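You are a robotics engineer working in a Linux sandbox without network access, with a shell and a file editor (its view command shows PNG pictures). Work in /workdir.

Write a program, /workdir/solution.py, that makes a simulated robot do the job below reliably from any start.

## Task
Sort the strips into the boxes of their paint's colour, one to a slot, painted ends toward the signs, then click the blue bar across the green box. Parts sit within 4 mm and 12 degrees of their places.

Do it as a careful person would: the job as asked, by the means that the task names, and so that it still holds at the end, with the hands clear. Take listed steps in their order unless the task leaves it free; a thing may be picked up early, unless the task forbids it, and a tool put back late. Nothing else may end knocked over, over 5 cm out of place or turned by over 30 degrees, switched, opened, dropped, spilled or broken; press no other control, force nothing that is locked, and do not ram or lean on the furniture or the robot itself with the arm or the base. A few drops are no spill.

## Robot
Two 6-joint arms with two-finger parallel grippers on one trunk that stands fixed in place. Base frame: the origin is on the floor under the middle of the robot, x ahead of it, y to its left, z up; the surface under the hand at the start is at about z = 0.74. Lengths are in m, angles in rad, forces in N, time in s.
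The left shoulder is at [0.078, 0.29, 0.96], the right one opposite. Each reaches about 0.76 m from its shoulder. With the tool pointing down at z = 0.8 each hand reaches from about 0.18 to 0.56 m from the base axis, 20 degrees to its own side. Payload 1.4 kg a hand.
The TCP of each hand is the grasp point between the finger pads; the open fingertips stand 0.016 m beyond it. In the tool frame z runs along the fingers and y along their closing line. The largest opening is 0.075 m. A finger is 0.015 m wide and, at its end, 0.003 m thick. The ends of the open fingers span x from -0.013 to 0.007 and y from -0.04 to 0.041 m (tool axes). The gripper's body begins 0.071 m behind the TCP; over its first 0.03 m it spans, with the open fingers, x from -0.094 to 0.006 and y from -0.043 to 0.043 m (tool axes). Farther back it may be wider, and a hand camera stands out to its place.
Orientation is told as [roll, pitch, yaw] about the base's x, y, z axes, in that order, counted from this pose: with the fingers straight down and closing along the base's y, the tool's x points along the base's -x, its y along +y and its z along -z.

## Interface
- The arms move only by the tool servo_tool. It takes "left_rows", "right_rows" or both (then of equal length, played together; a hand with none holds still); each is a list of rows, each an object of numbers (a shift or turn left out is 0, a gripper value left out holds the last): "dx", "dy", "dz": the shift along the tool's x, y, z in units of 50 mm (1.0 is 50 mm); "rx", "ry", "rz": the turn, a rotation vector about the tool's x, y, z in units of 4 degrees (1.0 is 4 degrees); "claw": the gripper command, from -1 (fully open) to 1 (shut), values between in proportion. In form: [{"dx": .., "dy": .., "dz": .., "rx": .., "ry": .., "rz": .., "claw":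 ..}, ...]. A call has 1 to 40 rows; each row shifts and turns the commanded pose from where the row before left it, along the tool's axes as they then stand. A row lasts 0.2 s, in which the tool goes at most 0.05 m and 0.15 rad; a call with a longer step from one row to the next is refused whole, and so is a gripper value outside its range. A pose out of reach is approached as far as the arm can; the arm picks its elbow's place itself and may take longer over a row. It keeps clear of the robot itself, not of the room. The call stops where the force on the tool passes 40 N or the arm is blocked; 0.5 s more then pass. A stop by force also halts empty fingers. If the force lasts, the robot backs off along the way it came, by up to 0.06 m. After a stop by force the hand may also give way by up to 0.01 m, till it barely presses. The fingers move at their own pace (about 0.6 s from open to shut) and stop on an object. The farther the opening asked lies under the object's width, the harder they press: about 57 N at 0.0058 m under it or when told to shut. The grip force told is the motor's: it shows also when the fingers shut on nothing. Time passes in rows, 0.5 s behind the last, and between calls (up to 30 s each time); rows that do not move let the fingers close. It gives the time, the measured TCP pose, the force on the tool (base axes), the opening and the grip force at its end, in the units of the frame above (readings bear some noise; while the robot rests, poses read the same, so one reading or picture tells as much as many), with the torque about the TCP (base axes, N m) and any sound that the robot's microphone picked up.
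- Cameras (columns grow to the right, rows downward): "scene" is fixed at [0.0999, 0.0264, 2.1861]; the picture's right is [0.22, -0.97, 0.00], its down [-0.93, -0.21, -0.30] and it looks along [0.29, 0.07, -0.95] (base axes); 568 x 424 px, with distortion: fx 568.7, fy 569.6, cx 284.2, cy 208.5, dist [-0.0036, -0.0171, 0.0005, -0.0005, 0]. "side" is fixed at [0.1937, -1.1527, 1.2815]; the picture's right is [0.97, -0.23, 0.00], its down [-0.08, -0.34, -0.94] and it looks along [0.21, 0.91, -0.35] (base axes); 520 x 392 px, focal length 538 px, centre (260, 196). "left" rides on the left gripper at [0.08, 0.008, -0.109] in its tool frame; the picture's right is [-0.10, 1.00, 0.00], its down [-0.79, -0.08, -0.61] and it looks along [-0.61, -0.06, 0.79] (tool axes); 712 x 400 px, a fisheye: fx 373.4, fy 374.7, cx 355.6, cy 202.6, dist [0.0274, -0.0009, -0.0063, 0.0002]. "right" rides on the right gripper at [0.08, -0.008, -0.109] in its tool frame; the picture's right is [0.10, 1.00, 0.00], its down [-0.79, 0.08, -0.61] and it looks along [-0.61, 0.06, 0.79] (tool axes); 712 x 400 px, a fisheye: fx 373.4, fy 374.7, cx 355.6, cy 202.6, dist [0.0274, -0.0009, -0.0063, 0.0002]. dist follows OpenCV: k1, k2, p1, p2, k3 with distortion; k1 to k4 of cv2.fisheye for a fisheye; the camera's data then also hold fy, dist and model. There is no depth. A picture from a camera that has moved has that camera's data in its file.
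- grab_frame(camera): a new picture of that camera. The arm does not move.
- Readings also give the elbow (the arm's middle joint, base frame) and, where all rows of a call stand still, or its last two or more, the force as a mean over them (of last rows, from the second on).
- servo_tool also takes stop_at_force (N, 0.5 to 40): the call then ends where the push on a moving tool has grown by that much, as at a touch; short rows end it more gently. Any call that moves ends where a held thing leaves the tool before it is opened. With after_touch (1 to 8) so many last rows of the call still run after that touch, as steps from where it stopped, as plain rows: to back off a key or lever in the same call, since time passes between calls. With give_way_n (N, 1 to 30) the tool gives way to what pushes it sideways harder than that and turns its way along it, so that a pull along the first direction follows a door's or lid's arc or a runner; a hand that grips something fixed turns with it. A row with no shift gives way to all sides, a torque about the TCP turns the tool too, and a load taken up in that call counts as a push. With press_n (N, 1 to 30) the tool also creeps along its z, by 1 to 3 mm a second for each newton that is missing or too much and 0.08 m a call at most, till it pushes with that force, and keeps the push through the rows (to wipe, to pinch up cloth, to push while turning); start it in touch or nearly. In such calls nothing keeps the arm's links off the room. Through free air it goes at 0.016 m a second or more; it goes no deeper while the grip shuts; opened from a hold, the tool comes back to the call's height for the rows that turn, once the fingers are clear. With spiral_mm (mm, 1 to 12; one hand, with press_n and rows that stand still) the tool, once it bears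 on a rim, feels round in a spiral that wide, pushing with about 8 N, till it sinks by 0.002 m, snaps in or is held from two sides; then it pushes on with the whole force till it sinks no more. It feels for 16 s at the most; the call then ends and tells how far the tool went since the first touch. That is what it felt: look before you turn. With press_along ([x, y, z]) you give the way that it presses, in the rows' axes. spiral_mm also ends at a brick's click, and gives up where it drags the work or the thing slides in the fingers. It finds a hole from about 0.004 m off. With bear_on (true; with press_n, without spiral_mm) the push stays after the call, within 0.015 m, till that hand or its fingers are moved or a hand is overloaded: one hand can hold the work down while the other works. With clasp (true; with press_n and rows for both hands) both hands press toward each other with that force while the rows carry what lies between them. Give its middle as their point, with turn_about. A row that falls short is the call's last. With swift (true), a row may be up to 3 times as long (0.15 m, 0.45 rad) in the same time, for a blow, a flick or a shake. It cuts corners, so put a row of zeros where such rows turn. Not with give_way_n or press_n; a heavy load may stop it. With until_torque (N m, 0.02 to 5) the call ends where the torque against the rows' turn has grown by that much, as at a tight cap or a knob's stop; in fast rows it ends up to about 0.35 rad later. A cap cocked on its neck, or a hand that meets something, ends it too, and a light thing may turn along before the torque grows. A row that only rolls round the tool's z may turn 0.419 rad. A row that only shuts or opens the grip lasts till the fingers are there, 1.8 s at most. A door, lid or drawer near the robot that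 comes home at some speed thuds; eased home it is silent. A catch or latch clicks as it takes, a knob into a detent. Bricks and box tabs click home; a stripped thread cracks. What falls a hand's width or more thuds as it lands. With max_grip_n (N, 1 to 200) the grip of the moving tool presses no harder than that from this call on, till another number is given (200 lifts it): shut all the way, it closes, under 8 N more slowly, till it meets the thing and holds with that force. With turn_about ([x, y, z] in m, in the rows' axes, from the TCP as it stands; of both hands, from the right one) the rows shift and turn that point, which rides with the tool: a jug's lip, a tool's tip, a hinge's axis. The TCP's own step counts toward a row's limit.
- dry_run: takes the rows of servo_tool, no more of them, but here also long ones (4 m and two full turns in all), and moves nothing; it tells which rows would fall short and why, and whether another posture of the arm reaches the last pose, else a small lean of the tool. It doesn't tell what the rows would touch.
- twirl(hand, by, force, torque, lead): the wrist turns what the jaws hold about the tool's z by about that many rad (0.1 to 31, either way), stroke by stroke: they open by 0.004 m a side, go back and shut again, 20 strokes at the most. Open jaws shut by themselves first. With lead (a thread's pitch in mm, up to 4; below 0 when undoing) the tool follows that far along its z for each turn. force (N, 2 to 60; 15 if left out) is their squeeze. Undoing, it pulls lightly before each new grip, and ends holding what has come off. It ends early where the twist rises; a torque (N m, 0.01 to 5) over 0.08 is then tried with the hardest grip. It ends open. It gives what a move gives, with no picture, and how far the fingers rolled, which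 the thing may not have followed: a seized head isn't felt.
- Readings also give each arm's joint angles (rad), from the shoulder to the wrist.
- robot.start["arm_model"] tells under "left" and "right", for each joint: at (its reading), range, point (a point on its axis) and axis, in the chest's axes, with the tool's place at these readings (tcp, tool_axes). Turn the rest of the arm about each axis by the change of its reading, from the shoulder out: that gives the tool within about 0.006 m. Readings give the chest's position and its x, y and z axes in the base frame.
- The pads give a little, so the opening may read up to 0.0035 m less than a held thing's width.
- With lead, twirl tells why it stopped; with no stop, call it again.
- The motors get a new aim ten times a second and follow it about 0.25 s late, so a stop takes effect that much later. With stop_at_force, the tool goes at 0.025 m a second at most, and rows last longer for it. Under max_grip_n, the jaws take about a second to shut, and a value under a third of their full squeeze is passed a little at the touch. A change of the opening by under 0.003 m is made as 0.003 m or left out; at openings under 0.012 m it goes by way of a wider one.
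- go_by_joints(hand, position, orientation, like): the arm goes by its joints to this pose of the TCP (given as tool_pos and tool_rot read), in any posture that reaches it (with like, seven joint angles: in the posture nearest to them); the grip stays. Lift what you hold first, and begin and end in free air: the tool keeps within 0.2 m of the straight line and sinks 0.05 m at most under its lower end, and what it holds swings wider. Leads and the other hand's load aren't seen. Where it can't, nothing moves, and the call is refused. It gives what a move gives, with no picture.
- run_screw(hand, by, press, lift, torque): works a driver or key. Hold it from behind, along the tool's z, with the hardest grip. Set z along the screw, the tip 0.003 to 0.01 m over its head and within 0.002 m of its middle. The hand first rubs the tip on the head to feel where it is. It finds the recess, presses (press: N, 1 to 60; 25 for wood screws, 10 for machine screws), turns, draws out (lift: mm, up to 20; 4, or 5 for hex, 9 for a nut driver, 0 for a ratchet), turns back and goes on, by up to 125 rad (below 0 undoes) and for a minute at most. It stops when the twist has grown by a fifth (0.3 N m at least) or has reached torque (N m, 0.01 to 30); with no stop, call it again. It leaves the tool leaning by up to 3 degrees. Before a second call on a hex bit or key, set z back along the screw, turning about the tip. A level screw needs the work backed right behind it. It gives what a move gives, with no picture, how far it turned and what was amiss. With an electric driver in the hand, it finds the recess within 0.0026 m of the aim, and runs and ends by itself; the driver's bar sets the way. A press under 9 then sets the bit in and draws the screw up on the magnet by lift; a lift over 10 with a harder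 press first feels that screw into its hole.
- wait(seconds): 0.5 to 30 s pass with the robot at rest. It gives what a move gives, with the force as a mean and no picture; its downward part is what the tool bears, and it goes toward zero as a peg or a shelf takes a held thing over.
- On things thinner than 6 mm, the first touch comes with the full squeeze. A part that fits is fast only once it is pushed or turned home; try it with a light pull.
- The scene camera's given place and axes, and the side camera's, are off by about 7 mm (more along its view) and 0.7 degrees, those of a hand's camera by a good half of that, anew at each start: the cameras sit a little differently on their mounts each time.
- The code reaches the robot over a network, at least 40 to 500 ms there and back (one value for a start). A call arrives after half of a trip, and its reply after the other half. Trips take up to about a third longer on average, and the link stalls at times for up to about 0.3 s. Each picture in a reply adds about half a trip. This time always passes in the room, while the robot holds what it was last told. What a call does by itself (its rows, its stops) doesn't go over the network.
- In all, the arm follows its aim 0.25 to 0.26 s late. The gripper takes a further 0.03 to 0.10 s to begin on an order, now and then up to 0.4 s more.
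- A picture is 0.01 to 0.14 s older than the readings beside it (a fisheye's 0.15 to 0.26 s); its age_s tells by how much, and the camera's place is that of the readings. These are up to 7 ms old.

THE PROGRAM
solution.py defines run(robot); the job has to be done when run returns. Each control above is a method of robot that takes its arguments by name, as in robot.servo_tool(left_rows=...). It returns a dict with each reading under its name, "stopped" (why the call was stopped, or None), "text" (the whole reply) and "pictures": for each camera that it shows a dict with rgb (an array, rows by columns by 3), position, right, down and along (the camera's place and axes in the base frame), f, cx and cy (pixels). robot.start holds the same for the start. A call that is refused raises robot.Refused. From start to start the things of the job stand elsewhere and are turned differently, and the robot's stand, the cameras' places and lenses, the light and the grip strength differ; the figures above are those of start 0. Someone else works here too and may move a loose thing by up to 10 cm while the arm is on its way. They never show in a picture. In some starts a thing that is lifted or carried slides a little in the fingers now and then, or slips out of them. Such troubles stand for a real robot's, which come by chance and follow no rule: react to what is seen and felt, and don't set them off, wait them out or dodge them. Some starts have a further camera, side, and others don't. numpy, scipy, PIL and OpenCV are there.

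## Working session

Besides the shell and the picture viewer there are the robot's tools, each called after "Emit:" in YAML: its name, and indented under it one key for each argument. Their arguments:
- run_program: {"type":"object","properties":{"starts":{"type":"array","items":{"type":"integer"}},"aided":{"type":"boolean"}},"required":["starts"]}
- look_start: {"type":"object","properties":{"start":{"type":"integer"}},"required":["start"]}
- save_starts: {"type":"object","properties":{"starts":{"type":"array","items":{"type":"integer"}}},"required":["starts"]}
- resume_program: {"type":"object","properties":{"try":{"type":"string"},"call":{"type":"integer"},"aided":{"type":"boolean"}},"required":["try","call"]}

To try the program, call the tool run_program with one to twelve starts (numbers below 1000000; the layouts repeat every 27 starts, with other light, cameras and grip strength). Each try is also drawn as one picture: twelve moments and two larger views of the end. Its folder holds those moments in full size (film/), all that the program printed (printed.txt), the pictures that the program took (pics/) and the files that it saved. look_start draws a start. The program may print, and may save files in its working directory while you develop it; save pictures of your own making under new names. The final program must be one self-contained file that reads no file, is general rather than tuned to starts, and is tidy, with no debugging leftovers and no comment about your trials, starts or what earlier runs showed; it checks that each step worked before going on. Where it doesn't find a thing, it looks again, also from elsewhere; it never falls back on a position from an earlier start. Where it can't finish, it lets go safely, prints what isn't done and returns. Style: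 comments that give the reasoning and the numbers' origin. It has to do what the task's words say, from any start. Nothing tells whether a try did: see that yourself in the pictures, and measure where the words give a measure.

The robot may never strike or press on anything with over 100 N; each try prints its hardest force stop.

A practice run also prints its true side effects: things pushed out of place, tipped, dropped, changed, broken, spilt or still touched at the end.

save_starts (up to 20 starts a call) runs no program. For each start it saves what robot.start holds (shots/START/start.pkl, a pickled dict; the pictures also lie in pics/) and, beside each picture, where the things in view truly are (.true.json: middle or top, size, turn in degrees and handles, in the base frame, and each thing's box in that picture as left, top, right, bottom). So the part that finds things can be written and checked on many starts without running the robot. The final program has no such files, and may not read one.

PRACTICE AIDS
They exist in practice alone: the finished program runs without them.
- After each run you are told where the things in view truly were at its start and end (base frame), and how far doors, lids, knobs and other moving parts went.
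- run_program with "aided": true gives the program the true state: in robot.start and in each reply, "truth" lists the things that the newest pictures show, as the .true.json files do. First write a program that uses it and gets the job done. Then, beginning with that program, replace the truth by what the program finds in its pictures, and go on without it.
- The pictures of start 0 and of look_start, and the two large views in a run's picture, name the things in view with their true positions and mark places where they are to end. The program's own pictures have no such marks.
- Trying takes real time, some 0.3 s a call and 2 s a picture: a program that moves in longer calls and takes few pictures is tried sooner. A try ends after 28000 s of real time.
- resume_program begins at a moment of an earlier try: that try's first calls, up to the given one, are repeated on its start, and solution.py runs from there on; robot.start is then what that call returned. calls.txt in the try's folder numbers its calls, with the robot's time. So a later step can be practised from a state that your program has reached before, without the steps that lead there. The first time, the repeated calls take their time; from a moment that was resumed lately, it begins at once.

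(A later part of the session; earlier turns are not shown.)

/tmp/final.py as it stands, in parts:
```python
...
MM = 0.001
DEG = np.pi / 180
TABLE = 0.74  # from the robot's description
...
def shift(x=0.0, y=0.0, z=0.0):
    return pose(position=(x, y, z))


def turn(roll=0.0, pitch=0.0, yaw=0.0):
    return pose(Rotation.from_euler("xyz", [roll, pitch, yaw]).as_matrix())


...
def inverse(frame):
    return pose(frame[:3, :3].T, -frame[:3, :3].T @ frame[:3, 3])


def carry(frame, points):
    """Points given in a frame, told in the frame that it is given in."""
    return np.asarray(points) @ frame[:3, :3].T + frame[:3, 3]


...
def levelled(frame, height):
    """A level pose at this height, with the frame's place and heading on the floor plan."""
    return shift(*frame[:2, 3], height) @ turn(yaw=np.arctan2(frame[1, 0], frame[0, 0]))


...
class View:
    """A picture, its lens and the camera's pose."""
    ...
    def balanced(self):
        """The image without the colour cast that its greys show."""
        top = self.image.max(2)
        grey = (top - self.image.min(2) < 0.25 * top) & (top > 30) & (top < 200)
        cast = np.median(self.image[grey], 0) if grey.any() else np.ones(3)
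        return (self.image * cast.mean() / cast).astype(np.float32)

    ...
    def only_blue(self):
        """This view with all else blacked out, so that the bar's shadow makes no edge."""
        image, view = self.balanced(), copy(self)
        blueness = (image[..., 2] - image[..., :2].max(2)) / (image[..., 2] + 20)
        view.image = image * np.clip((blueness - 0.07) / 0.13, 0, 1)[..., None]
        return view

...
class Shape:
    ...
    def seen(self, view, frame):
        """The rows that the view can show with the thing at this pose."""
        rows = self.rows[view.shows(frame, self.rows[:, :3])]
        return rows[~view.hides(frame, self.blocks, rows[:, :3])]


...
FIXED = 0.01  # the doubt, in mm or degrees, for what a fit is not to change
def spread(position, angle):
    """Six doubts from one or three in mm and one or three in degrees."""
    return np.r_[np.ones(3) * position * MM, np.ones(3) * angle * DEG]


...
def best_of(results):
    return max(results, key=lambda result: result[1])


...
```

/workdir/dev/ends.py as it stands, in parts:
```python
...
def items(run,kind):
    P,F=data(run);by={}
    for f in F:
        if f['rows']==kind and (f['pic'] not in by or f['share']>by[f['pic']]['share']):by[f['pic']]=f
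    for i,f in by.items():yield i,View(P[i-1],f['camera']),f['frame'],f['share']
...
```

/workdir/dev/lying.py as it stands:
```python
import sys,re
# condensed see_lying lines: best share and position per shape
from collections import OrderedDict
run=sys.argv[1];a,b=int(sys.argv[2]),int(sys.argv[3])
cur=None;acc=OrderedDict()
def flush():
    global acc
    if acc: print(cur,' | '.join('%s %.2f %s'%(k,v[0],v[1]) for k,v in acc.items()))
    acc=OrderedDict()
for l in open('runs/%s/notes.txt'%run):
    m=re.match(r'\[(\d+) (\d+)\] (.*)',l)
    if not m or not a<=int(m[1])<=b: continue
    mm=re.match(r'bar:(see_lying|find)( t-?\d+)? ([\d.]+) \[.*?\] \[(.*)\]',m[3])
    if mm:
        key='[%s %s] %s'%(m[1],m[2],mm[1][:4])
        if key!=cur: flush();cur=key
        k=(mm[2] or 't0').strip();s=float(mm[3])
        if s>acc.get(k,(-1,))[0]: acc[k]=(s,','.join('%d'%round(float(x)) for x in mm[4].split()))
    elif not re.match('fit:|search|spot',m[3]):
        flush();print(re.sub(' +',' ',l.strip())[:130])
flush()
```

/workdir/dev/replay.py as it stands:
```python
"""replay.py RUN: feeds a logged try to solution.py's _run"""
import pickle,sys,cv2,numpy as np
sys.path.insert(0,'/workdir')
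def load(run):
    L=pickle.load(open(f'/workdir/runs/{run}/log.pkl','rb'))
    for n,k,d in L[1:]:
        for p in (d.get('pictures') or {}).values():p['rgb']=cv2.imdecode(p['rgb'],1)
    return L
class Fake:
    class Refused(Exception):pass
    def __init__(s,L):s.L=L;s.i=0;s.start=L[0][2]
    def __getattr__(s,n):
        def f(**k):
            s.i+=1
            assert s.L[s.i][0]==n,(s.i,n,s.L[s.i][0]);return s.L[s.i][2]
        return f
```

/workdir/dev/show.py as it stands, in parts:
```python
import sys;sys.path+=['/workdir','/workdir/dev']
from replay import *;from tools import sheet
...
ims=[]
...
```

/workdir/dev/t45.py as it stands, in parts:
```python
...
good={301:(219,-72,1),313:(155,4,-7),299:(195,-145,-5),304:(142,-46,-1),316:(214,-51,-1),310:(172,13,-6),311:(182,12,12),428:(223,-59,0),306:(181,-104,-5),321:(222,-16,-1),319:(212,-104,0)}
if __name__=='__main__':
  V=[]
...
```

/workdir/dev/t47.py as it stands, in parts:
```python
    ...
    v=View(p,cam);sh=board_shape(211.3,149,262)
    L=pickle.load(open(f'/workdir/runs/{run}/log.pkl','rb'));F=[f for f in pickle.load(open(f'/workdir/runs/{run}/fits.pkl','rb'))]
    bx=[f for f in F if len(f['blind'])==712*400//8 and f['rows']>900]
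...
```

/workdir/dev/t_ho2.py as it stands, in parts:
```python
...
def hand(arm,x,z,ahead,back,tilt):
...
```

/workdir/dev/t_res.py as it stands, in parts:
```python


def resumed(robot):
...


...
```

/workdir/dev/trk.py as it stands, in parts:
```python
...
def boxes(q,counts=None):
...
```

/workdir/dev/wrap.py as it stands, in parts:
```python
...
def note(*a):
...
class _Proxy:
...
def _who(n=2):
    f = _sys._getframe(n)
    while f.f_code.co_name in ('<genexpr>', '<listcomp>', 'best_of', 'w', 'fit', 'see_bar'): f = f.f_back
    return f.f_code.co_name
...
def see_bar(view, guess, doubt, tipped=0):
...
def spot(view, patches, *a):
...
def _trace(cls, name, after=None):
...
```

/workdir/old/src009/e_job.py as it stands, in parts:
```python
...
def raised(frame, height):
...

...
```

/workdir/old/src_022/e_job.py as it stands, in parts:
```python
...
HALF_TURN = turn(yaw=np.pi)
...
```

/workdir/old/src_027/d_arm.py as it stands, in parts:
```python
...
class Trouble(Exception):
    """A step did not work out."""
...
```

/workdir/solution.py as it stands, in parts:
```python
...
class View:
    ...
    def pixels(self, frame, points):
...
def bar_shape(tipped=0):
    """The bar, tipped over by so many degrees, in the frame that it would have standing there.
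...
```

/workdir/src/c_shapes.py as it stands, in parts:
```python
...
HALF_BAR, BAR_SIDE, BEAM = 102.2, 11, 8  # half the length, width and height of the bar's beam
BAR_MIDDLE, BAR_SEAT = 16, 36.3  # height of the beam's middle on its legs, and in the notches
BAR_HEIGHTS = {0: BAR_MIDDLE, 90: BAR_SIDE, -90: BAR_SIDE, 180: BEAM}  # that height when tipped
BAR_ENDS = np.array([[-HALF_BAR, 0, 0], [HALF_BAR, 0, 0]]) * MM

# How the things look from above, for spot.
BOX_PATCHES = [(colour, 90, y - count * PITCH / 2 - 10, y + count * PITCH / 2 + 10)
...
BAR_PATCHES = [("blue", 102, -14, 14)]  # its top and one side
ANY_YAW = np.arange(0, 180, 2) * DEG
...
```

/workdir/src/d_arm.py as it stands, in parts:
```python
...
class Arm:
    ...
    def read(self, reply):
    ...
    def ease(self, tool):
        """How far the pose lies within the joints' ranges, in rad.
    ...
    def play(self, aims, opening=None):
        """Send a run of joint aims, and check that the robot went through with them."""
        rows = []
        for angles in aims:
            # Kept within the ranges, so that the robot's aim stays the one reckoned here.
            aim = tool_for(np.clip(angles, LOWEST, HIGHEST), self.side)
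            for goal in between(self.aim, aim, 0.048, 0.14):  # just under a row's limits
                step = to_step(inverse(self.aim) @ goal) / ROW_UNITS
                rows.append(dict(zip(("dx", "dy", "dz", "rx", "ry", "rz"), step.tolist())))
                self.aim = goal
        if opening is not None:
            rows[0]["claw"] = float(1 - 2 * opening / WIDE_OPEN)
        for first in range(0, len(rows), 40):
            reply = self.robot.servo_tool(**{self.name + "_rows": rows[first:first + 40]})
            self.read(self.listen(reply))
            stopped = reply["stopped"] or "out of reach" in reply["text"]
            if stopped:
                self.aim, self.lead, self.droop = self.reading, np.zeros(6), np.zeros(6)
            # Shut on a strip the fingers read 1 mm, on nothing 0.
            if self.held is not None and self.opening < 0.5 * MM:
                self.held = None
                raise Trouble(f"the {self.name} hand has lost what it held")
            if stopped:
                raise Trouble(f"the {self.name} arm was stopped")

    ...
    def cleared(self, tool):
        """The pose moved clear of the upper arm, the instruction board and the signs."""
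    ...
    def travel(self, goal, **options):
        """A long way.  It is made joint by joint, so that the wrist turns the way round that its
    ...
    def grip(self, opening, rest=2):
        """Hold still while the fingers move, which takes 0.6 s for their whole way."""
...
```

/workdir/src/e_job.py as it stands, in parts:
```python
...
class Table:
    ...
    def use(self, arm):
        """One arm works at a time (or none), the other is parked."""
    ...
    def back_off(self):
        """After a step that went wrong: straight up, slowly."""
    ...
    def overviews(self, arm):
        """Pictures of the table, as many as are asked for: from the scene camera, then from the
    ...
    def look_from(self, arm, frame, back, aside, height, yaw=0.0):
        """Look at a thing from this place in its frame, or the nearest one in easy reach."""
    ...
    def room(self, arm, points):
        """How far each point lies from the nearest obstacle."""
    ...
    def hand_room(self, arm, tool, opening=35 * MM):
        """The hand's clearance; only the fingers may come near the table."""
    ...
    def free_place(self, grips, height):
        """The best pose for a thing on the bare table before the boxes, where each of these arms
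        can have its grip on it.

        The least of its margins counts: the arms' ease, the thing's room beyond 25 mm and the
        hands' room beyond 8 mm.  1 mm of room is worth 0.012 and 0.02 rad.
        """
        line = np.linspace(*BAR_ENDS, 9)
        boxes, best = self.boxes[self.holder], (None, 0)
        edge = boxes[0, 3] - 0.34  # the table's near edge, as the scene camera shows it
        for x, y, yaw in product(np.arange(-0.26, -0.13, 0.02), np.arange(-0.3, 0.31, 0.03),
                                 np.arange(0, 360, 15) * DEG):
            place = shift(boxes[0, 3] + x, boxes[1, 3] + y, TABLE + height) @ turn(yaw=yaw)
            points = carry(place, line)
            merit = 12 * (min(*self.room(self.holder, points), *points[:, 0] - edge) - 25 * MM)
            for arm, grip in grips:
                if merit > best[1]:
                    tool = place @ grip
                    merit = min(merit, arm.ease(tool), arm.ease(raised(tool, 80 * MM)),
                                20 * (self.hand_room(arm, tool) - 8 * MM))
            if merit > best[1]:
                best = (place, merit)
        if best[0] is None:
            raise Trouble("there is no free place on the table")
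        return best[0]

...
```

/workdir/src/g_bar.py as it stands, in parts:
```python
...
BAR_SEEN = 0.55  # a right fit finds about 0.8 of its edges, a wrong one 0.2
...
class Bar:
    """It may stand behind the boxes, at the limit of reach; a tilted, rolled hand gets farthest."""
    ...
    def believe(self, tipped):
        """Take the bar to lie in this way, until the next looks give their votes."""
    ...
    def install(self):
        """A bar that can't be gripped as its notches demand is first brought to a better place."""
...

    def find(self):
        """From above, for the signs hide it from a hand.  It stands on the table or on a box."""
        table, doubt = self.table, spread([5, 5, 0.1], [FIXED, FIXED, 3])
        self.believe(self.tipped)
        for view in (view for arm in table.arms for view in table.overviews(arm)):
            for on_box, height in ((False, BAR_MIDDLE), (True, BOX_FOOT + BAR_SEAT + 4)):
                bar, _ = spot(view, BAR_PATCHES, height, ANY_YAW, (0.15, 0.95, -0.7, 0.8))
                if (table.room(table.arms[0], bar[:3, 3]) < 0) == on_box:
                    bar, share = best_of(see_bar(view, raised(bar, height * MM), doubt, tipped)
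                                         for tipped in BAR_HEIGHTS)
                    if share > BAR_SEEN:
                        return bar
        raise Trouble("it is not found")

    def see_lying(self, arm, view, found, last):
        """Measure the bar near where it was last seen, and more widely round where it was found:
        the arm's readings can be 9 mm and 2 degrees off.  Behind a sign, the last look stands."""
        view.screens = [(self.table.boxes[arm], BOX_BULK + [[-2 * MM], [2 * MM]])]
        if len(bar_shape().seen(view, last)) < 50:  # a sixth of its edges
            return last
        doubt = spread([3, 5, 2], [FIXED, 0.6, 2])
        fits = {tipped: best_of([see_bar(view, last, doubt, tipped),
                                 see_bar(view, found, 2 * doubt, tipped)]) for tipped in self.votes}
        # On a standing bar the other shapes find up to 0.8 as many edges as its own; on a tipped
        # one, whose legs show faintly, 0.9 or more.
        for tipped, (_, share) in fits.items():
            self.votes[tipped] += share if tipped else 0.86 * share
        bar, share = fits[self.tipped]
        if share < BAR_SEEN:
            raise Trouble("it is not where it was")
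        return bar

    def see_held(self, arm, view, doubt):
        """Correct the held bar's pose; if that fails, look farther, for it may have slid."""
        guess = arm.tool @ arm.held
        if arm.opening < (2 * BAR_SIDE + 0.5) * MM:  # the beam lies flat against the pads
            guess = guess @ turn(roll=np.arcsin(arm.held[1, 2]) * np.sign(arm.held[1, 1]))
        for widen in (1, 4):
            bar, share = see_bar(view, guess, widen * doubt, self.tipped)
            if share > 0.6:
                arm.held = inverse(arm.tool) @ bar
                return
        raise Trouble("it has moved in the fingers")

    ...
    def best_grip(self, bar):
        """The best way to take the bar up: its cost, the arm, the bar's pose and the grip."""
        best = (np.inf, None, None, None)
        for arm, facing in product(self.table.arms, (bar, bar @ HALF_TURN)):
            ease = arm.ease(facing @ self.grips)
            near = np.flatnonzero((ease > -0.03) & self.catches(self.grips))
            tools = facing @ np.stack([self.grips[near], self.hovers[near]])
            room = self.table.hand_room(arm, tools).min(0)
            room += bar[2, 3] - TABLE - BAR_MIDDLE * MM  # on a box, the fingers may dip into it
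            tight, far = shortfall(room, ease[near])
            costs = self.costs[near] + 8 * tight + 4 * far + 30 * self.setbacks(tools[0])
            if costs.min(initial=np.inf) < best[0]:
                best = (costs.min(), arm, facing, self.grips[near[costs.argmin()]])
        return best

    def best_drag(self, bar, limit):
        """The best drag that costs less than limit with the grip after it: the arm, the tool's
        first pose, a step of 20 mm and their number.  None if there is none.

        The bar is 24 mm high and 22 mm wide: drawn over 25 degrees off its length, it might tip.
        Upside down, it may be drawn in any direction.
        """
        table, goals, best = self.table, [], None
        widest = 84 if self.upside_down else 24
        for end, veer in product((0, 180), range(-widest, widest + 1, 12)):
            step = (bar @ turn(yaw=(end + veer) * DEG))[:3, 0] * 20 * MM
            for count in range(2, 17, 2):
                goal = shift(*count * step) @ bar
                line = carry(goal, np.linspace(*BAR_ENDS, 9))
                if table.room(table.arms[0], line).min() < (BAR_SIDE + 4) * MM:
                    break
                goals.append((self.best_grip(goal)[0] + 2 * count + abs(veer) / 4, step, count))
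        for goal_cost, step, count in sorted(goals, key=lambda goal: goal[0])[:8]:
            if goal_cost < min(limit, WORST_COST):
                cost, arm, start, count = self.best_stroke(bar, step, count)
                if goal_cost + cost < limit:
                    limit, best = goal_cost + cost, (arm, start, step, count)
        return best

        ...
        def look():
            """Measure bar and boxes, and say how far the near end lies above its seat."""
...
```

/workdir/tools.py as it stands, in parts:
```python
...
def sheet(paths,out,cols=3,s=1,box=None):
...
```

```bash
cd /workdir; python dev/lying.py 047_start311 44 58 | cut -c1-60; python dev/lying.py 047_start311 72 82 | cut -c1-120;  python dev/show.py 047_start311 46,49,52,78,79,80,81,82 4 0.52
```

```text
[44 351] find t0 0.84 342,-29,756 | t90 0.70 343,-32,756 | t
[44 351] > take left [342.2 -29.39 755.99] [-45.17 0. 10.64]
[45 362] see_ t0 0.85 343,-32,757 | t90 0.63 337,-38,751 | t
[46 367] see_ t0 0.87 343,-31,757 | t90 0.60 337,-38,752 | t
[47 372] see_ t0 0.82 342,-36,755 | t90 0.58 337,-37,752 | t
[48 378] see_ t0 0.90 343,-32,756 | t90 0.56 338,-39,755 | t
[49 383] see_ t0 0.83 343,-32,756 | t90 0.60 337,-38,754 | t
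[50 388] see_ t0 0.82 343,-32,756 | t90 0.56 337,-38,753 | t
[51 394] see_ t0 0.88 344,-32,756 | t90 0.61 339,-38,754 | t
[52 400] see_ t0 0.86 347,-33,757 | t90 0.57 342,-38,756 | t
[52 400] TROUBLE reach_for the fingers do not line up
[53 408] find t0 0.77 349,-31,756 | t90 0.63 351,-33,756 | t
[53 408] > take left [349.44 -31.18 755.99] [-45.17 0. 10.64
[54 418] see_ t0 0.91 350,-33,756 | t90 0.62 344,-39,752 | t
[55 424] see_ t0 0.78 350,-34,756 | t90 0.60 344,-38,752 | t
[56 430] see_ t0 0.86 348,-37,755 | t90 0.57 343,-37,751 | t
[57 436] see_ t0 0.87 349,-34,756 | t90 0.60 344,-38,752 | t
[57 436] TROUBLE reach_for the fingers do not line up
[58 442] find t0 0.78 349,-31,756 | t90 0.66 351,-33,756 | t
[58 442] > fetch left [349.44 -31.14 755.99] [-30.38 0. 11.4
[58 442] > take left [349.44 -31.14 755.99] [-30.38 0. 11.42
[72 547] find t0 0.84 337,-236,756 | t90 0.87 340,-236,756 | t-90 0.72 334,-239,756 | t180 0.64 339,-242,756
[72 547] > take left [ 340.49 -235.52 756. ] [-45.17 0. 10.64]
[73 558] see_ t0 0.79 338,-240,762 | t90 0.56 336,-248,758 | t-90 0.46 342,-244,753 | t180 0.58 338,-242,760
[74 560] see_ t0 0.95 338,-240,762 | t90 0.56 337,-248,760 | t-90 0.67 343,-244,761 | t180 0.65 337,-239,762
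[75 566] see_ t0 0.84 338,-241,761 | t90 0.52 336,-248,761 | t-90 0.61 343,-244,761 | t180 0.61 340,-244,759
[76 570] see_ t0 0.86 338,-241,761 | t90 0.60 336,-249,759 | t-90 0.62 343,-244,761 | t180 0.63 339,-245,759
[77 576] see_ t0 0.85 337,-241,761 | t90 0.60 336,-248,759 | t-90 0.63 342,-244,761 | t180 0.62 339,-244,759
[78 581] see_ t0 0.88 338,-242,761 | t90 0.54 337,-248,761 | t-90 0.59 343,-244,761 | t180 0.60 340,-245,759
[78 585] < shut_on left 21.4 [-42.24 0.04 11.09] [-0.2 0. 0.3]
[78 587] > lay left 0.0
[79 592] bar:see_held 0.8 [ -0.17 0.4 1.03 -15.21 -1.34 5.89] [563.53 34. 829.68]
[80 595] bar:see_held 0.84 [ 0.61 -0.22 -0.74 -16.14 5.08 -1.71] [560.59 33.66 805.06]
[81 606] bar:see_held 0.36 [ 0.62 1.25 -1.32 -0.62 35.65 7.2 ] [559.03 26.52 787.98]
[81 606] bar:see_held 0.37 [-0.13 1.87 -2.85 -5.86 19.79 14.22] [559.67 27.03 786.36]
[81 606] TROUBLE see_held it has moved in the fingers
[81 608] > put_down left [-45.17 0. 10.64]
[81 608] < free_place [ 344.18 -182.16 756. ] -75.0
[81 613] STOP stopped in row 16 (left hand): the arm was blocked; the commanded pose is now the measured one []
[81 613] TROUBLE play the left arm was stopped
[81 615] STOP stopped in row 5 (left hand): the held thing left the tool; the commanded pose is now the measured one []
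[81 615] TROUBLE play the left hand has lost what it held
[82 621] find t0 0.75 359,-66,756 | t90 0.88 359,-66,756 | t-90 0.60 353,-71,756 | t180 0.67 364,-68,756
[82 621] > take left [359.39 -66.2 756. ] [-45.17 0. 10.64]
```

View /workdir/v/a.png

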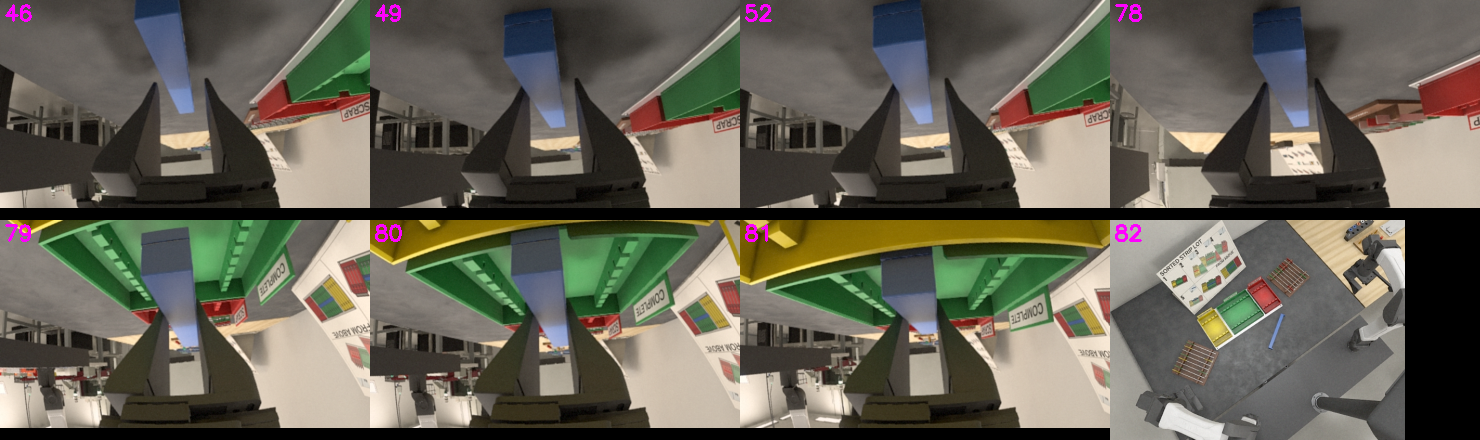

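```bash
cd /workdir; python - <<'EOF'
import pickle,numpy as np
L=pickle.load(open('runs/047_start311/log.pkl','rb'))
for i,(n,k,d) in enumerate(L):
    t=d.get('text','')
    if 'out of reach' in t or d.get('stopped'):
        print(i,d['time'],len(k.get('left_rows',[])));print('\n'.join(l[:700] for l in t.split('\n') if 'reach' in l or 'stopped' in l))
for i,(n,k,d) in enumerate(L):
    if 'time' in d and (362<d['time']<385 or 595<d['time']<616):
        print(i,d['time'],len(k.get('left_rows',[])),np.round(np.array(d['left_tool_pos'])*1000,1),np.round(np.degrees(d['left_tool_rot']),1),d['left_force'],d['left_joint angles'])
EOF
```

```text
109 182.8 2
left hand out of reach, approached as far as the arm can: row 1 (row 1: the arm can't take that pose from this posture; short by 0.0 m and 0.07 rad)
157 249.3 2
left hand out of reach, approached as far as the arm can: row 1 (row 1: the arm can't take that pose from this posture; short by 0.0 m and 0.07 rad)
408 613.4 16
stopped in row 16 (left hand): the arm was blocked; the commanded pose is now the measured one
409 615.1 9
stopped in row 5 (left hand): the held thing left the tool; the commanded pose is now the measured one
227 363.6 3 [344.2  24.1 784. ] [ -1.3 -38.  -88.5] [0.9, -1.9, -0.6] [0.628, 0.506, 0.0, 2.107, 0.105, 1.044, -0.808]
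228 364.6 2 [344.2  24.1 784. ] [ -1.3 -38.1 -88.5] [1.3, -0.8, -1.0] [0.628, 0.506, 0.0, 2.107, 0.103, 1.044, -0.808]
229 365.6 2 [344.2  24.1 784. ] [ -1.3 -38.1 -88.5] [0.9, -1.8, -1.0] [0.628, 0.506, 0.0, 2.107, 0.103, 1.044, -0.808]
230 366.7 2 [344.7  24.1 784.3] [ -1.3 -38.1 -88.6] [-1.5, 0.0, -0.4] [0.628, 0.506, 0.0, 2.107, 0.105, 1.044, -0.81]
232 368.7 3 [344.8  24.3 784.7] [ -1.2 -38.1 -88.6] [0.0, 0.2, -0.2] [0.627, 0.506, 0.0, 2.107, 0.103, 1.042, -0.81]
233 369.9 3 [346.4  23.1 785.2] [ -0.9 -38.4 -88.8] [-1.3, -0.2, -1.5] [0.627, 0.506, 0.0, 2.103, 0.099, 1.042, -0.81]
234 371.2 3 [347.2  23.2 785.3] [ -0.8 -38.6 -88.9] [-0.9, 0.3, -0.8] [0.625, 0.506, 0.0, 2.105, 0.094, 1.038, -0.812]
235 372.4 3 [345.1  21.4 785.4] [ -0.8 -38.6 -89.2] [1.6, -0.9, -0.7] [0.63, 0.506, 0.0, 2.107, 0.094, 1.038, -0.81]
237 374.5 3 [342.2  18.3 781.7] [ -2.  -39.  -88.1] [1.0, -0.5, 1.4] [0.637, 0.52, 0.0, 2.108, 0.077, 1.031, -0.789]
238 375.5 2 [341.2  18.6 781. ] [ -1.9 -38.9 -88. ] [3.1, -1.0, -1.1] [0.639, 0.517, 0.0, 2.114, 0.072, 1.035, -0.787]
239 376.5 2 [341.7  19.1 780.9] [ -1.9 -38.9 -88. ] [1.3, 0.1, -0.4] [0.637, 0.518, 0.0, 2.114, 0.07, 1.035, -0.787]
240 377.5 2 [341.8  20.5 780.2] [ -1.5 -38.6 -88.1] [0.5, -1.0, -0.5] [0.637, 0.515, 0.0, 2.119, 0.066, 1.04, -0.789]
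242 379.8 4 [344.7  25.9 761.2] [ -1.9 -37.8 -87.9] [-2.5, 1.1, 1.4] [0.623, 0.574, 0.0, 2.115, 0.035, 1.042, -0.81]
243 380.8 2 [342.5  22.7 762.5] [ -1.7 -38.  -88.6] [0.3, 0.4, -2.2] [0.634, 0.572, 0.0, 2.115, 0.035, 1.04, -0.808]
244 381.8 2 [343.   21.5 763.2] [ -1.6 -38.1 -88.7] [0.7, 0.0, -1.5] [0.634, 0.571, 0.0, 2.114, 0.035, 1.04, -0.808]
245 382.9 2 [343.   21.6 763.2] [ -1.8 -38.3 -88.2] [1.6, -1.3, -1.5] [0.632, 0.571, 0.0, 2.117, 0.028, 1.038, -0.799]
247 384.9 3 [345.3  23.2 763.7] [ -1.7 -38.5 -88.2] [1.6, -2.0, -1.5] [0.625, 0.571, 0.0, 2.115, 0.028, 1.033, -0.805]
397 596.3 3 [556.   95.6 802.8] [ -2.6 -44.7 -88.8] [0.0, -0.5, 0.6] [0.232, 1.105, 0.0, 0.923, 0.93, 0.806, -1.264]
398 597.5 3 [554.5  92.2 800.5] [ -2.8 -44.6 -89.1] [-5.3, 2.2, 5.9] [0.239, 1.11, 0.0, 0.92, 0.932, 0.808, -1.264]
399 598.9 4 [555.7  89.3 798.8] [ -3.4 -45.3 -88.9] [-5.1, 4.3, 6.9] [0.241, 1.133, 0.0, 0.888, 0.946, 0.794, -1.264]
400 600.3 4 [555.7  89.1 798.9] [ -3.1 -45.4 -89.1] [4.7, 2.3, 9.9] [0.241, 1.127, 0.0, 0.897, 0.937, 0.792, -1.264]
401 601.8 4 [556.7  87.3 798. ] [ -2.4 -45.3 -89.8] [-3.1, 1.0, 6.0] [0.244, 1.129, 0.0, 0.897, 0.927, 0.798, -1.264]
402 603.2 4 [557.1  86.2 796.4] [ -1.8 -45.7 -90.3] [-3.9, 1.4, 3.3] [0.244, 1.124, 0.0, 0.916, 0.904, 0.792, -1.264]
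403 604.6 4 [557.4  86.5 796.5] [ -2.1 -45.7 -90. ] [-4.7, 0.9, 3.9] [0.244, 1.127, 0.0, 0.909, 0.909, 0.791, -1.264]
404 606.0 4 [556.3  86.4 792.6] [ -3.  -46.7 -89.2] [-4.8, 6.0, 23.6] [0.239, 1.136, 0.0, 0.915, 0.901, 0.771, -1.26]
406 608.0 5 [549.8  89.8 824.5] [ -3.  -44.3 -89.2] [0.4, -0.6, -2.0] [0.248, 1.066, 0.0, 0.908, 0.99, 0.812, -1.26]
407 609.5 2 [540.4  96.3 811.1] [ -4.8 -42.  -87.8] [0.9, -0.5, -2.9] [0.25, 1.056, 0.0, 0.967, 0.974, 0.846, -1.26]
408 613.4 16 [362.3 -10.  780.6] [ 18.5 -14.  -56.1] [0.5, 6.8, 1.8] [0.92, 0.752, 0.0, 1.634, 0.494, 1.878, -0.059]
409 615.1 9 [360.  -19.6 825.6] [ 15.6 -14.9 -58.1] [-0.2, -0.2, -1.3] [0.918, 0.667, 0.0, 1.573, 0.62, 1.817, -0.094]
```

```bash
cd /workdir; for d in runs/04[257]_*; do echo -n "$(basename $d | cut -c10-): "; awk '/> lay/{f=1} /> click/{f=0} f&&/bar:see_held/{printf "%s ",$4}' $d/notes.txt; awk '/bar:click/{printf "| %s",$4}' $d/notes.txt; echo; done | paste - - ; python - <<'EOF'
import sys;sys.path+=['/workdir','/workdir/dev']
from replay import *;from solution import *
from tools import sheet
L=load('047_start311');P=[d for n,k,d in L[1:] if d.get('pictures')]
ims=[]
for i in (79,81,93):
    v=View(list(P[i-1]['pictures'].values())[0])
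    b=v.balanced();print(i,(b/v.image.clip(1))[100,350],v.image[100,330],v.image[140,340],v.image[170,345],v.image[210,350])
    ims+=[v.rgb[...,::-1].copy(),v.only_blue().image[...,::-1].clip(0,255).astype(np.uint8)]
sheet([cv2.resize(i[:300,200:500],None,fx=.8,fy=.8) for i in ims],'/workdir/v/a.png',6,1)
EOF
```

```text
540: 0.91 0.94 0.81 | 0.96	543: 0.97 0.94 0.84 | 0.92
545: 0.89 0.91 0.81 | 0.96	547: 0.91 0.91 0.9 | 0.96
549: 0.94 0.91 0.85 | 0.95	550: 0.94 0.93 0.87 0.96 0.83 | 0.93
552: 0.88 0.83 0.88 0.96 0.83 | 0.96	554: 0.96 0.94 0.8 | 0.94
555: 0.93 0.96 0.97 | 0.94	561: 0.92 0.91 0.84 | 0.96
563: 0.95 0.92 0.85 | 0.92	566: 0.95 0.91 0.78 | 0.96
541: 0.84 0.83 0.83 | 0.96	542: 0.92 0.92 0.81 | 0.95
544: 0.91 0.96 0.79 | 0.94	546: 0.93 0.97 0.79 | 0.94
548: 0.87 0.89 0.78 | 0.96	551: 0.96 0.94 0.9 0.97 0.87 | 0.96
553: 0.95 0.93 0.91 | 0.94	556: 0.85 0.87 0.85 | 0.96
557: 	558: 0.94 0.97 0.83 | 0.93
559: 0.94 0.94 0.78 | 0.93	560: 0.93 0.94 0.89 | 0.92
297: 0.89 0.87 0.77 | 0.97	300: 0.94 0.97 0.62 | 0.95
303: 0.75 0.85 0.84 | 0.94	307: 0.93 0.94 0.8 | 0.94
311: 0.8 0.84 0.36 0.37 0.97 0.98 0.82 | 0.95	314: 0.96 0.98 0.85 | 0.96
318: 0.84 0.82 0.88 | 0.95	321: 0.87 0.85 0.83 | 0.96
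79 [0.9362 1.0006 1.0724] [47.2371 57.3215 83.1643] [ 82.4276  86.6416 110.5345] [ 97.0462  94.9504 102.331 ] [139.771  154.7709 207.5689]
81 [0.9272 0.9943 1.092 ] [46.107  48.6539 54.1183] [45.5953 55.689  79.7496] [101.8821 101.0945 111.1787] [153.3819 165.4056 213.6795]
93 [0.9301 0.9957 1.0864] [ 61.7124  71.4276 100.7128] [ 79.6679  83.5002 106.7638] [90.9422 87.9545 95.7399] [130.3708 144.5733 194.7519]
```

View /workdir/v/a.png

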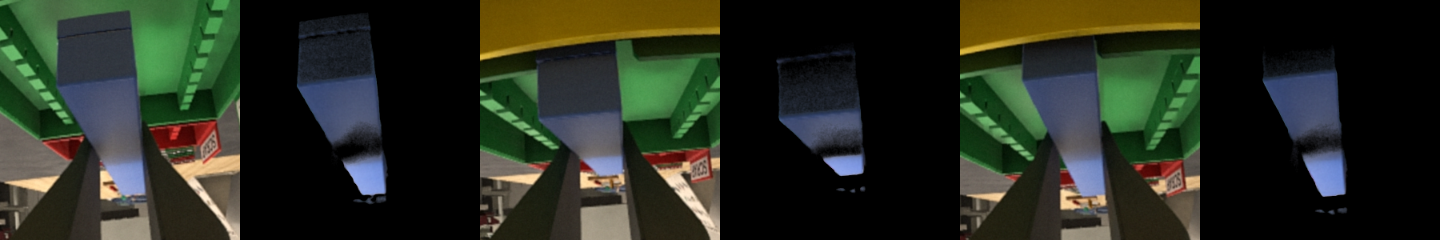

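```bash
cd /workdir; cp -r src old/src_047; python - <<'EOF'
import re
p='src/d_arm.py';s=open(p).read()
old=s[s.index('            stopped = reply["stopped"] or "out of reach"'):s.index('            # Shut on a strip the fingers read')]
new='''            short = "out of reach" in reply["text"]
            if short:  # a stop moves the robot's aim to the reading, and this does the same
                self.robot.go_by_joints(hand=self.name, position=reply[self.name + "_tool_pos"],
                                        orientation=reply[self.name + "_tool_rot"],
                                        like=reply[self.name + "_joint angles"])
            stopped = short or reply["stopped"]
            if stopped:
                self.aim, self.lead, self.droop = self.reading, np.zeros(6), np.zeros(6)
'''
s=s.replace(old,new);open(p,'w').write(s)

p='src/g_bar.py';s=open(p).read()
old=s[s.index('    def find(self):'):s.index('    def see_lying(')]
new='''    def find(self):
        """From above, for the signs hide it from a hand.  The scene camera can't tell heights, so a
        bar that touches something, and may have fallen onto it, gets a close look."""
        table, doubt = self.table, spread([5, 5, 0.1], [FIXED, FIXED, 3])
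        self.believe(self.tipped)
        for view in (view for arm in table.arms for view in table.overviews(arm)):
            bar, score = spot(view, BAR_PATCHES, BAR_MIDDLE, ANY_YAW, (0.15, 0.95, -0.7, 0.8))
            bar = raised(bar, BAR_MIDDLE * MM)
            if score > 0.2 and table.room(table.arms[0], carry(bar, BAR_LINE)).min() < 11 * MM:
                with suppress(Trouble):
                    return self.find_fallen(bar)
            bar, share = best_of(see_bar(view, bar, doubt, tipped) for tipped in BAR_HEIGHTS)
            if share > BAR_SEEN:
                return bar
        raise Trouble("it is not found")

    def find_fallen(self, seen):
        """Measure a bar that may lie at any height up to the signs', slanting or tipped."""
        arm = max(self.table.arms, key=lambda arm: arm.side * (seen[1, 3] - 0.02))
        view = self.table.look_from(arm, arm.facing(seen), 0.05, 0, 0.14)
        area = np.repeat(seen[:2, 3], 2) + [-0.06, 0.06, -0.06, 0.06]
        guesses = [raised(spot(view, BAR_PATCHES, height, ANY_YAW, area)[0], height * MM)
                   @ turn(pitch=slant * DEG) for height in (20, 35, 50) for slant in (-12, 0, 12)]
        fits = {tipped: best_of(see_bar(view, guess, spread([8, 6, 8], [6, 6, 3]), tipped)
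                                for guess in guesses) for tipped in self.votes}
        return self.elect(fits)

    def elect(self, fits):
        """The bar's pose, from a fit for each way that it may lie.  On a standing bar the other
        shapes find up to 0.8 as many edges as its own; on a tipped one, whose legs show faintly,
        0.9 or more."""
        for tipped, (_, share) in fits.items():
            self.votes[tipped] += share if tipped else 0.86 * share
        bar, share = fits[self.tipped]
        if share < BAR_SEEN:
            raise Trouble("it is not where it was")
        return bar

'''
s=s.replace(old,new)
old=s[s.index('        fits = {tipped: best_of([see_bar(view, last, doubt, tipped),'):s.index('    def see_held(')]
new='''        return self.elect({tipped: best_of([see_bar(view, last, doubt, tipped),
                                            see_bar(view, found, 2 * doubt, tipped)])
                           for tipped in self.votes})

'''
s=s.replace(old,new)
s=s.replace('''            room = self.table.hand_room(arm, tools).min(0)
            room += bar[2, 3] - TABLE - BAR_MIDDLE * MM  # on a box, the fingers may dip into it
''','''            room = self.table.hand_room(arm, raised(tools, dip)).min(0)
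''')
s=s.replace('''        best = (np.inf, None, None, None)
        for arm, facing in product(self.table.arms, (bar, bar @ HALF_TURN)):''','''        best = (np.inf, None, None, None)
        dip = np.clip(bar[2, 3] - TABLE - BAR_MIDDLE * MM, 0, 15 * MM)  # into a box that it lies on
        for arm, facing in product(self.table.arms, (bar, bar @ HALF_TURN)):''')
s=s.replace('''                line = carry(goal, np.linspace(*BAR_ENDS, 9))
                if table.room(table.arms[0], line).min() < (BAR_SIDE + 4) * MM:''','''                if table.room(table.arms[0], carry(goal, BAR_LINE)).min() < (BAR_SIDE + 4) * MM:''')
open(p,'w').write(s)
p='src/c_shapes.py';s=open(p).read()
s=s.replace('''BAR_ENDS = np.array([[-HALF_BAR, 0, 0], [HALF_BAR, 0, 0]]) * MM
''','''BAR_ENDS = np.array([[-HALF_BAR, 0, 0], [HALF_BAR, 0, 0]]) * MM
BAR_LINE = np.linspace(*BAR_ENDS, 9)
''');open(p,'w').write(s)
p='src/e_job.py';s=open(p).read()
s=s.replace('''        line = np.linspace(*BAR_ENDS, 9)
''','').replace('points = carry(place, line)','points = carry(place, BAR_LINE)');open(p,'w').write(s)
EOF
cat > dev/t_drop.py <<'EOF'


def drops(table, count, seed):
    rng = np.random.default_rng(seed)
    state = {'n': count}
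    lay = Bar.lay
    def fake(self, arm, roll):
        if not state['n']:
            return lay(self, arm, roll)
        state['n'] -= 1; state['since'] = 0
        for _ in range(500):
            frame = (table.boxes[arm] @ shift(rng.uniform(-0.13, 0.1), rng.uniform(-0.36, 0.36), rng.uniform(0.09, 0.13))
                     @ turn(yaw=rng.uniform(-np.pi, np.pi)) @ turn(rng.uniform(-0.6, 0.6)))
            tool = arm.cleared(frame @ inverse(arm.held))
            if arm.ease(tool) > 0.15 and table.room(arm, carry(levelled(frame, TABLE + 0.016), BAR_LINE)).min() < 0: break
        arm.travel(tool)
        arm.held = None
        note('DROP', frame[:3, 3] * 1000)
        arm.grip(50 * MM)
        self.believe(0)
        raise Trouble('dropped on purpose')
    Bar.lay = fake
    for k in range(count + 1):
        try:
            Bar(table).install(); print('installed', state['n']); break
        except Trouble as t:
            print('gave up at', _Proxy.npic, t, state['n']); 
            if k: break
    table.back_off(); table.use(None)


def run(robot):
    table = resumed(robot)
    drops(table, 6, 1)
EOF
cat >> dev/wrap.py <<'EOF'
_trace(Bar, 'find_fallen', lambda s, r, a: (r[:3, 3] * 1000, Rotation.from_matrix(r[:3, :3]).as_euler('xyz') / DEG, {k: round(float(v), 2) for k, v in s.votes.items()}))
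EOF
sed -i "s/'best_of', 'w', 'fit', 'see_bar')/'best_of', 'w', 'fit', 'see_bar', '<dictcomp>')/" dev/wrap.py
sed -i "s/(see_lying|find)/(see_lying|find_fallen|find)/" dev/lying.py
./build.sh dev/t_res.py dev/t_drop.py
```

```text
(no output)
```

Emit:
resume_program:
  try: "045_start557"
  call: 588
  aided: true

```text
start 557: the program ran to its end; ended at 1760 s after 583 calls; force stops 0; side effects: none; picture: runs/048_start557/film.png
truly, at the start (base frame, m): yellow-tipped strip middle [0.459, 0.393, 0.766], turned -111.0 degrees; green-tipped strip middle [0.451, 0.372, 0.766], turned -111.0 degrees; green-tipped strip middle [0.443, 0.351, 0.766], turned 69.0 degrees; yellow-tipped strip middle [0.435, 0.331, 0.766], turned -111.0 degrees; green-tipped strip middle [0.428, 0.31, 0.766], turned -111.0 degrees; yellow-tipped strip middle [0.42, 0.29, 0.766], turned 69.0 degrees; yellow-tipped strip middle [0.412, 0.269, 0.766], turned -111.0 degrees; green-tipped strip middle [0.404, 0.249, 0.766], turned -111.0 degrees; green-tipped strip middle [0.532, -0.331, 0.766], turned -105.0 degrees; red-tipped strip middle [0.526, -0.353, 0.766], turned 75.0 degrees; green-tipped strip middle [0.52, -0.374, 0.766], turned -105.0 degrees; green-tipped strip middle [0.515, -0.395, 0.766], turned -105.0 degrees; red-tipped strip middle [0.509, -0.417, 0.766], turned -105.0 degrees; red-tipped strip middle [0.504, -0.438, 0.766], turned -105.0 degrees; green-tipped strip middle [0.498, -0.459, 0.766], turned 75.0 degrees; red-tipped strip middle [0.492, -0.48, 0.766], turned -105.0 degrees
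truly, at the end (base frame, m): yellow-tipped strip middle [0.51, 0.135, 0.766], turned -90.0 degrees; green-tipped strip middle [0.509, 0.017, 0.766], turned -90.0 degrees; green-tipped strip middle [0.509, -0.049, 0.766], turned -90.0 degrees; yellow-tipped strip middle [0.51, 0.114, 0.766], turned -90.0 degrees; green-tipped strip middle [0.509, -0.006, 0.766], turned -90.0 degrees; yellow-tipped strip middle [0.511, 0.07, 0.766], turned -90.0 degrees; yellow-tipped strip middle [0.509, 0.092, 0.766], turned -90.0 degrees; green-tipped strip middle [0.51, -0.027, 0.766], turned -90.0 degrees; green-tipped strip middle [0.511, -0.137, 0.766], turned -90.0 degrees; red-tipped strip middle [0.51, -0.19, 0.766], turned -90.0 degrees; green-tipped strip middle [0.51, -0.115, 0.766], turned -90.0 degrees; green-tipped strip middle [0.511, -0.093, 0.766], turned -90.0 degrees; red-tipped strip middle [0.51, -0.256, 0.766], turned -90.0 degrees; red-tipped strip middle [0.511, -0.234, 0.766], turned -90.0 degrees; green-tipped strip middle [0.511, -0.071, 0.766], turned -90.0 degrees; red-tipped strip middle [0.511, -0.212, 0.766], turned -90.0 degrees
installed 0
```

```bash
cd /workdir; python dev/lying.py 048_start557 18 400 | grep -vE '\] (see_|find) |free_place|press|put_down|> fetch|bar:see' | cut -c1-150
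```

```text
[18 851] > take left [718.85 244.33 756. ] [-30.38 6.82 10.5 ]
[21 881] TROUBLE take it lies upside down
[22 890] > drag [721.51 240.09 756. ] left [695.89 163.21 778.35] [-0.01 0.01 0. ] 8
[25 928] > take left [645.29 321.33 756. ] [-32.2 0. 11.28]
[31 974] < shut_on left 21.2 [-33.86 0.03 4.31] [4.7 0.2 2.2]
[32 979] > turn_up left
[32 979] < plan_passing [460. 50. 950.] 180
[34 998] < shut_on right 21.2 [41.45 0.17 10.43] [1.2 0. 1.2]
[35 1030] > take right [290.05 17.72 755.99] [-40.99 0. 11.4 ]
[37 1044] < shut_on right 21.1 [-41.71 0.25 13.59] [ 1.7 2.2 -0.2]
[37 1046] STOP stopped in row 2 (right hand): the held thing left the tool; the commanded pose is now the measured one []
[37 1046] TROUBLE play the right hand has lost what it held
[38 1052] > take right [293.23 19.79 755.99] [-40.99 0. 11.4 ]
[40 1066] < shut_on right 20.9 [-38.22 0.16 16.43] [-0.4 -0.9 0.8]
[40 1072] DROP [551.5 -41.34 850.06]
[40 1074] TROUBLE fake dropped on purpose
[42 1085] < find_fallen [593.01 -23.51 774.2 ] [ 2.53 -3.73 101.9 ] {0: 0.54, 90: 0.42, -90: 0.56, 180: 0.3}
[42 1085] > take left [593.01 -23.51 774.2 ] [-51.03 -1.08 10.29]
[43 1108] TROUBLE elect it is not where it was
[45 1122] < find_fallen [574.6 -41.99 796.53] [11.19 -0.29 97.5 ] {0: 0.71, 90: 0.69, -90: 0.7, 180: 0.42}
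[45 1122] > take left [574.6 -41.99 796.53] [-51.03 -2.15 10.12]
[48 1153] TROUBLE elect it is not where it was
[50 1165] < find_fallen [577.25 -42.53 797.87] [-3.28 -0.25 97.54] {0: 0.69, 90: 0.74, -90: 0.73, 180: 0.41}
[50 1165] > take left [577.25 -42.53 797.87] [-72.2 -0.59 11.27]
[54 1206] TROUBLE shut_on the fingers have missed it
[56 1218] < find_fallen [581.25 -45.71 794.66] [-2.35 -2.31 97.21] {0: 0.71, 90: 0.71, -90: 0.72, 180: 0.43}
[56 1218] > take right [581.25 -45.71 794.66] [-88.38 1.19 11.36]
[62 1258] < shut_on right 16.4 [-88.28 1.74 13.33] [ 2.6 1.1 -1.4]
[63 1263] > turn_up right
[63 1263] < plan_passing [360. 0. 900.] 90
[67 1285] < shut_on left 21.2 [51.37 0.18 11.67] [-1.2 -0.2 1.9]
[68 1317] > take right [304.8 -5.57 755.99] [-40.99 0. 11.4 ]
[70 1331] < shut_on right 21.1 [-43.04 0.11 14.48] [-2.2 -0.6 0.3]
[70 1340] DROP [ 582.29 -401.01 854.89]
[70 1341] TROUBLE fake dropped on purpose
[72 1349] < find_fallen [ 549.05 -363.57 783.83] [ -3.73 6.25 142.44] {0: 0.83, 90: 0.88, -90: 0.61, 180: 0.61}
[72 1349] > take right [ 549.05 -363.57 783.83] [-30.38 0. 11.42]
[77 1369] < shut_on right 15.7 [-28.18 -0.02 14.68] [0.9 0.7 1.7]
[78 1374] > turn_up right
[78 1374] < plan_passing [360. 0. 900.] -90
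[80 1390] < shut_on left 21.2 [41.94 -0.18 11.28] [-0.7 1.4 1.5]
[81 1423] > take right [308.43 106.7 755.99] [-40.99 0. 11.4 ]
[84 1439] < shut_on right 21.1 [-40.86 0.1 14.86] [-0.7 -3.4 1.3]
[84 1445] DROP [412.06 -79.14 872.3 ]
[84 1447] TROUBLE fake dropped on purpose
[86 1457] < find_fallen [401.41 -65.61 786.28] [ -4.06 16.48 168.03] {0: 0.83, 90: 0.77, -90: 0.57, 180: 0.55}
[86 1457] > take right [401.41 -65.61 786.28] [-40.99 0. 11.4 ]
[88 1473] < shut_on right 21.1 [-39.16 -0.08 15.05] [-1.9 -1.4 2.3]
[88 1479] DROP [ 469.12 -351.11 859.48]
[88 1480] TROUBLE fake dropped on purpose
[90 1489] < find_fallen [ 446.44 -356.89 780.57] [ -0.5 12.81 170.72] {0: 0.86, 90: 0.56, -90: 0.73, 180: 0.65}
[90 1489] > take right [ 446.44 -356.89 780.57] [-40.99 0. 11.4 ]
[93 1506] < shut_on right 20.9 [-42.33 0.18 16.38] [0.8 0.2 0.5]
[93 1513] DROP [ 527.1 -118.05 870.89]
[93 1515] TROUBLE fake dropped on purpose
[95 1524] < find_fallen [ 492.38 -144.88 814.53] [-34.14 0.44 67.52] {0: 0.85, 90: 0.88, -90: 0.68, 180: 0.53}
[95 1524] > take right [ 492.38 -144.88 814.53] [-40.99 0. 11.4 ]
[98 1538] TROUBLE elect it is not where it was
[100 1550] < find_fallen [ 517.29 -114.49 786.82] [-0.6 0.28 67.52] {0: 0.84, 90: 0.79, -90: 0.69, 180: 0.54}
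[100 1550] > take right [ 517.29 -114.49 786.82] [-30.38 0. 11.42]
[104 1569] < shut_on right 21.1 [-29.4 -0.07 14.5 ] [0.8 1. 4.1]
[106 1593] > take right [288.27 52.86 755.99] [-40.99 0. 11.4 ]
[108 1608] < shut_on right 21.1 [-38.59 0.06 15.3 ] [1.2 1.5 4.9]
[108 1613] DROP [ 405.58 -155.17 852.68]
[108 1614] TROUBLE fake dropped on purpose
[109 1618] > take left [ 300.29 -112.92 756. ] [-30.38 0. 11.42]
[112 1634] < shut_on left 15.8 [-31.49 -0.09 16.12] [1.1 0.1 3.9]
[113 1639] > turn_up left
[113 1639] < plan_passing [360. 0. 900.] -90
[117 1658] < shut_on right 21.2 [51.79 0.01 11.77] [ 2.6 -0.3 -0.3]
[118 1693] > take right [ 347.97 -312.92 756. ] [-40.99 0. 11.4 ]
[120 1706] < shut_on right 21.1 [-40.75 -0.1 13.49] [-0.6 0.8 4. ]
[120 1708] > lay right 0.0
[123 1734] > click right 0
[124 1738] bar:click 0.95 [ 1.06 -0.69 0.68 -2.14 -0.87 -0.61] [507.85 -66.13 782.86]
[124 1753] SOUND heard snap
```

```bash
cd /workdir; cat > dev/fal.py <<'EOF'
import sys;sys.path+=['/workdir','/workdir/dev']
from replay import *;from solution import *
import solution as S
from tools import sheet
def views(run):
    L=load(run);P=[d for n,k,d in L[1:] if d.get('pictures')]
    F=pickle.load(open(f'/workdir/runs/{run}/fits.pkl','rb'));by={}
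    for f in F: by.setdefault(f['pic'],[]).append(f)
    def get(i):
        f=by[i][0];v=View(list(P[i-1]['pictures'].values())[0],f['camera'])
        v.blind=np.unpackbits(f['blind'])[:v.blind.size].reshape(v.blind.shape).astype(bool)
        return v,by[i]
    return get
def draw(v,frame,tipped,im=None,k=2,col=(0,255,255)):
    if im is None: im=cv2.resize((255*(v.rgb[...,::-1]/255.)**.75).astype(np.uint8),None,fx=k,fy=k,interpolation=cv2.INTER_CUBIC)
    for p in v.pixels(frame,bar_shape(tipped).seen(v,frame)[:,:3]): cv2.circle(im,tuple(int(round(x)) for x in (p+.5)*k-.5),1,col,-1)
    return im
if __name__=='__main__':
    get=views(sys.argv[1]);ims=[]
    for i in map(int,sys.argv[2].split(',')):
        v,fs=get(i);im=(255*(v.rgb[...,::-1]/255.)**.75).astype(np.uint8)
        cv2.putText(im,str(i),(4,20),0,.7,(255,0,255),2);ims.append(cv2.resize(im,None,fx=.7,fy=.7,interpolation=cv2.INTER_AREA))
    sheet(ims,'/workdir/v/a.png',3,1)
EOF
python dev/fal.py 048_start557 42,45,56,72,86,90,95,100,43
```

```text
(no output)
```

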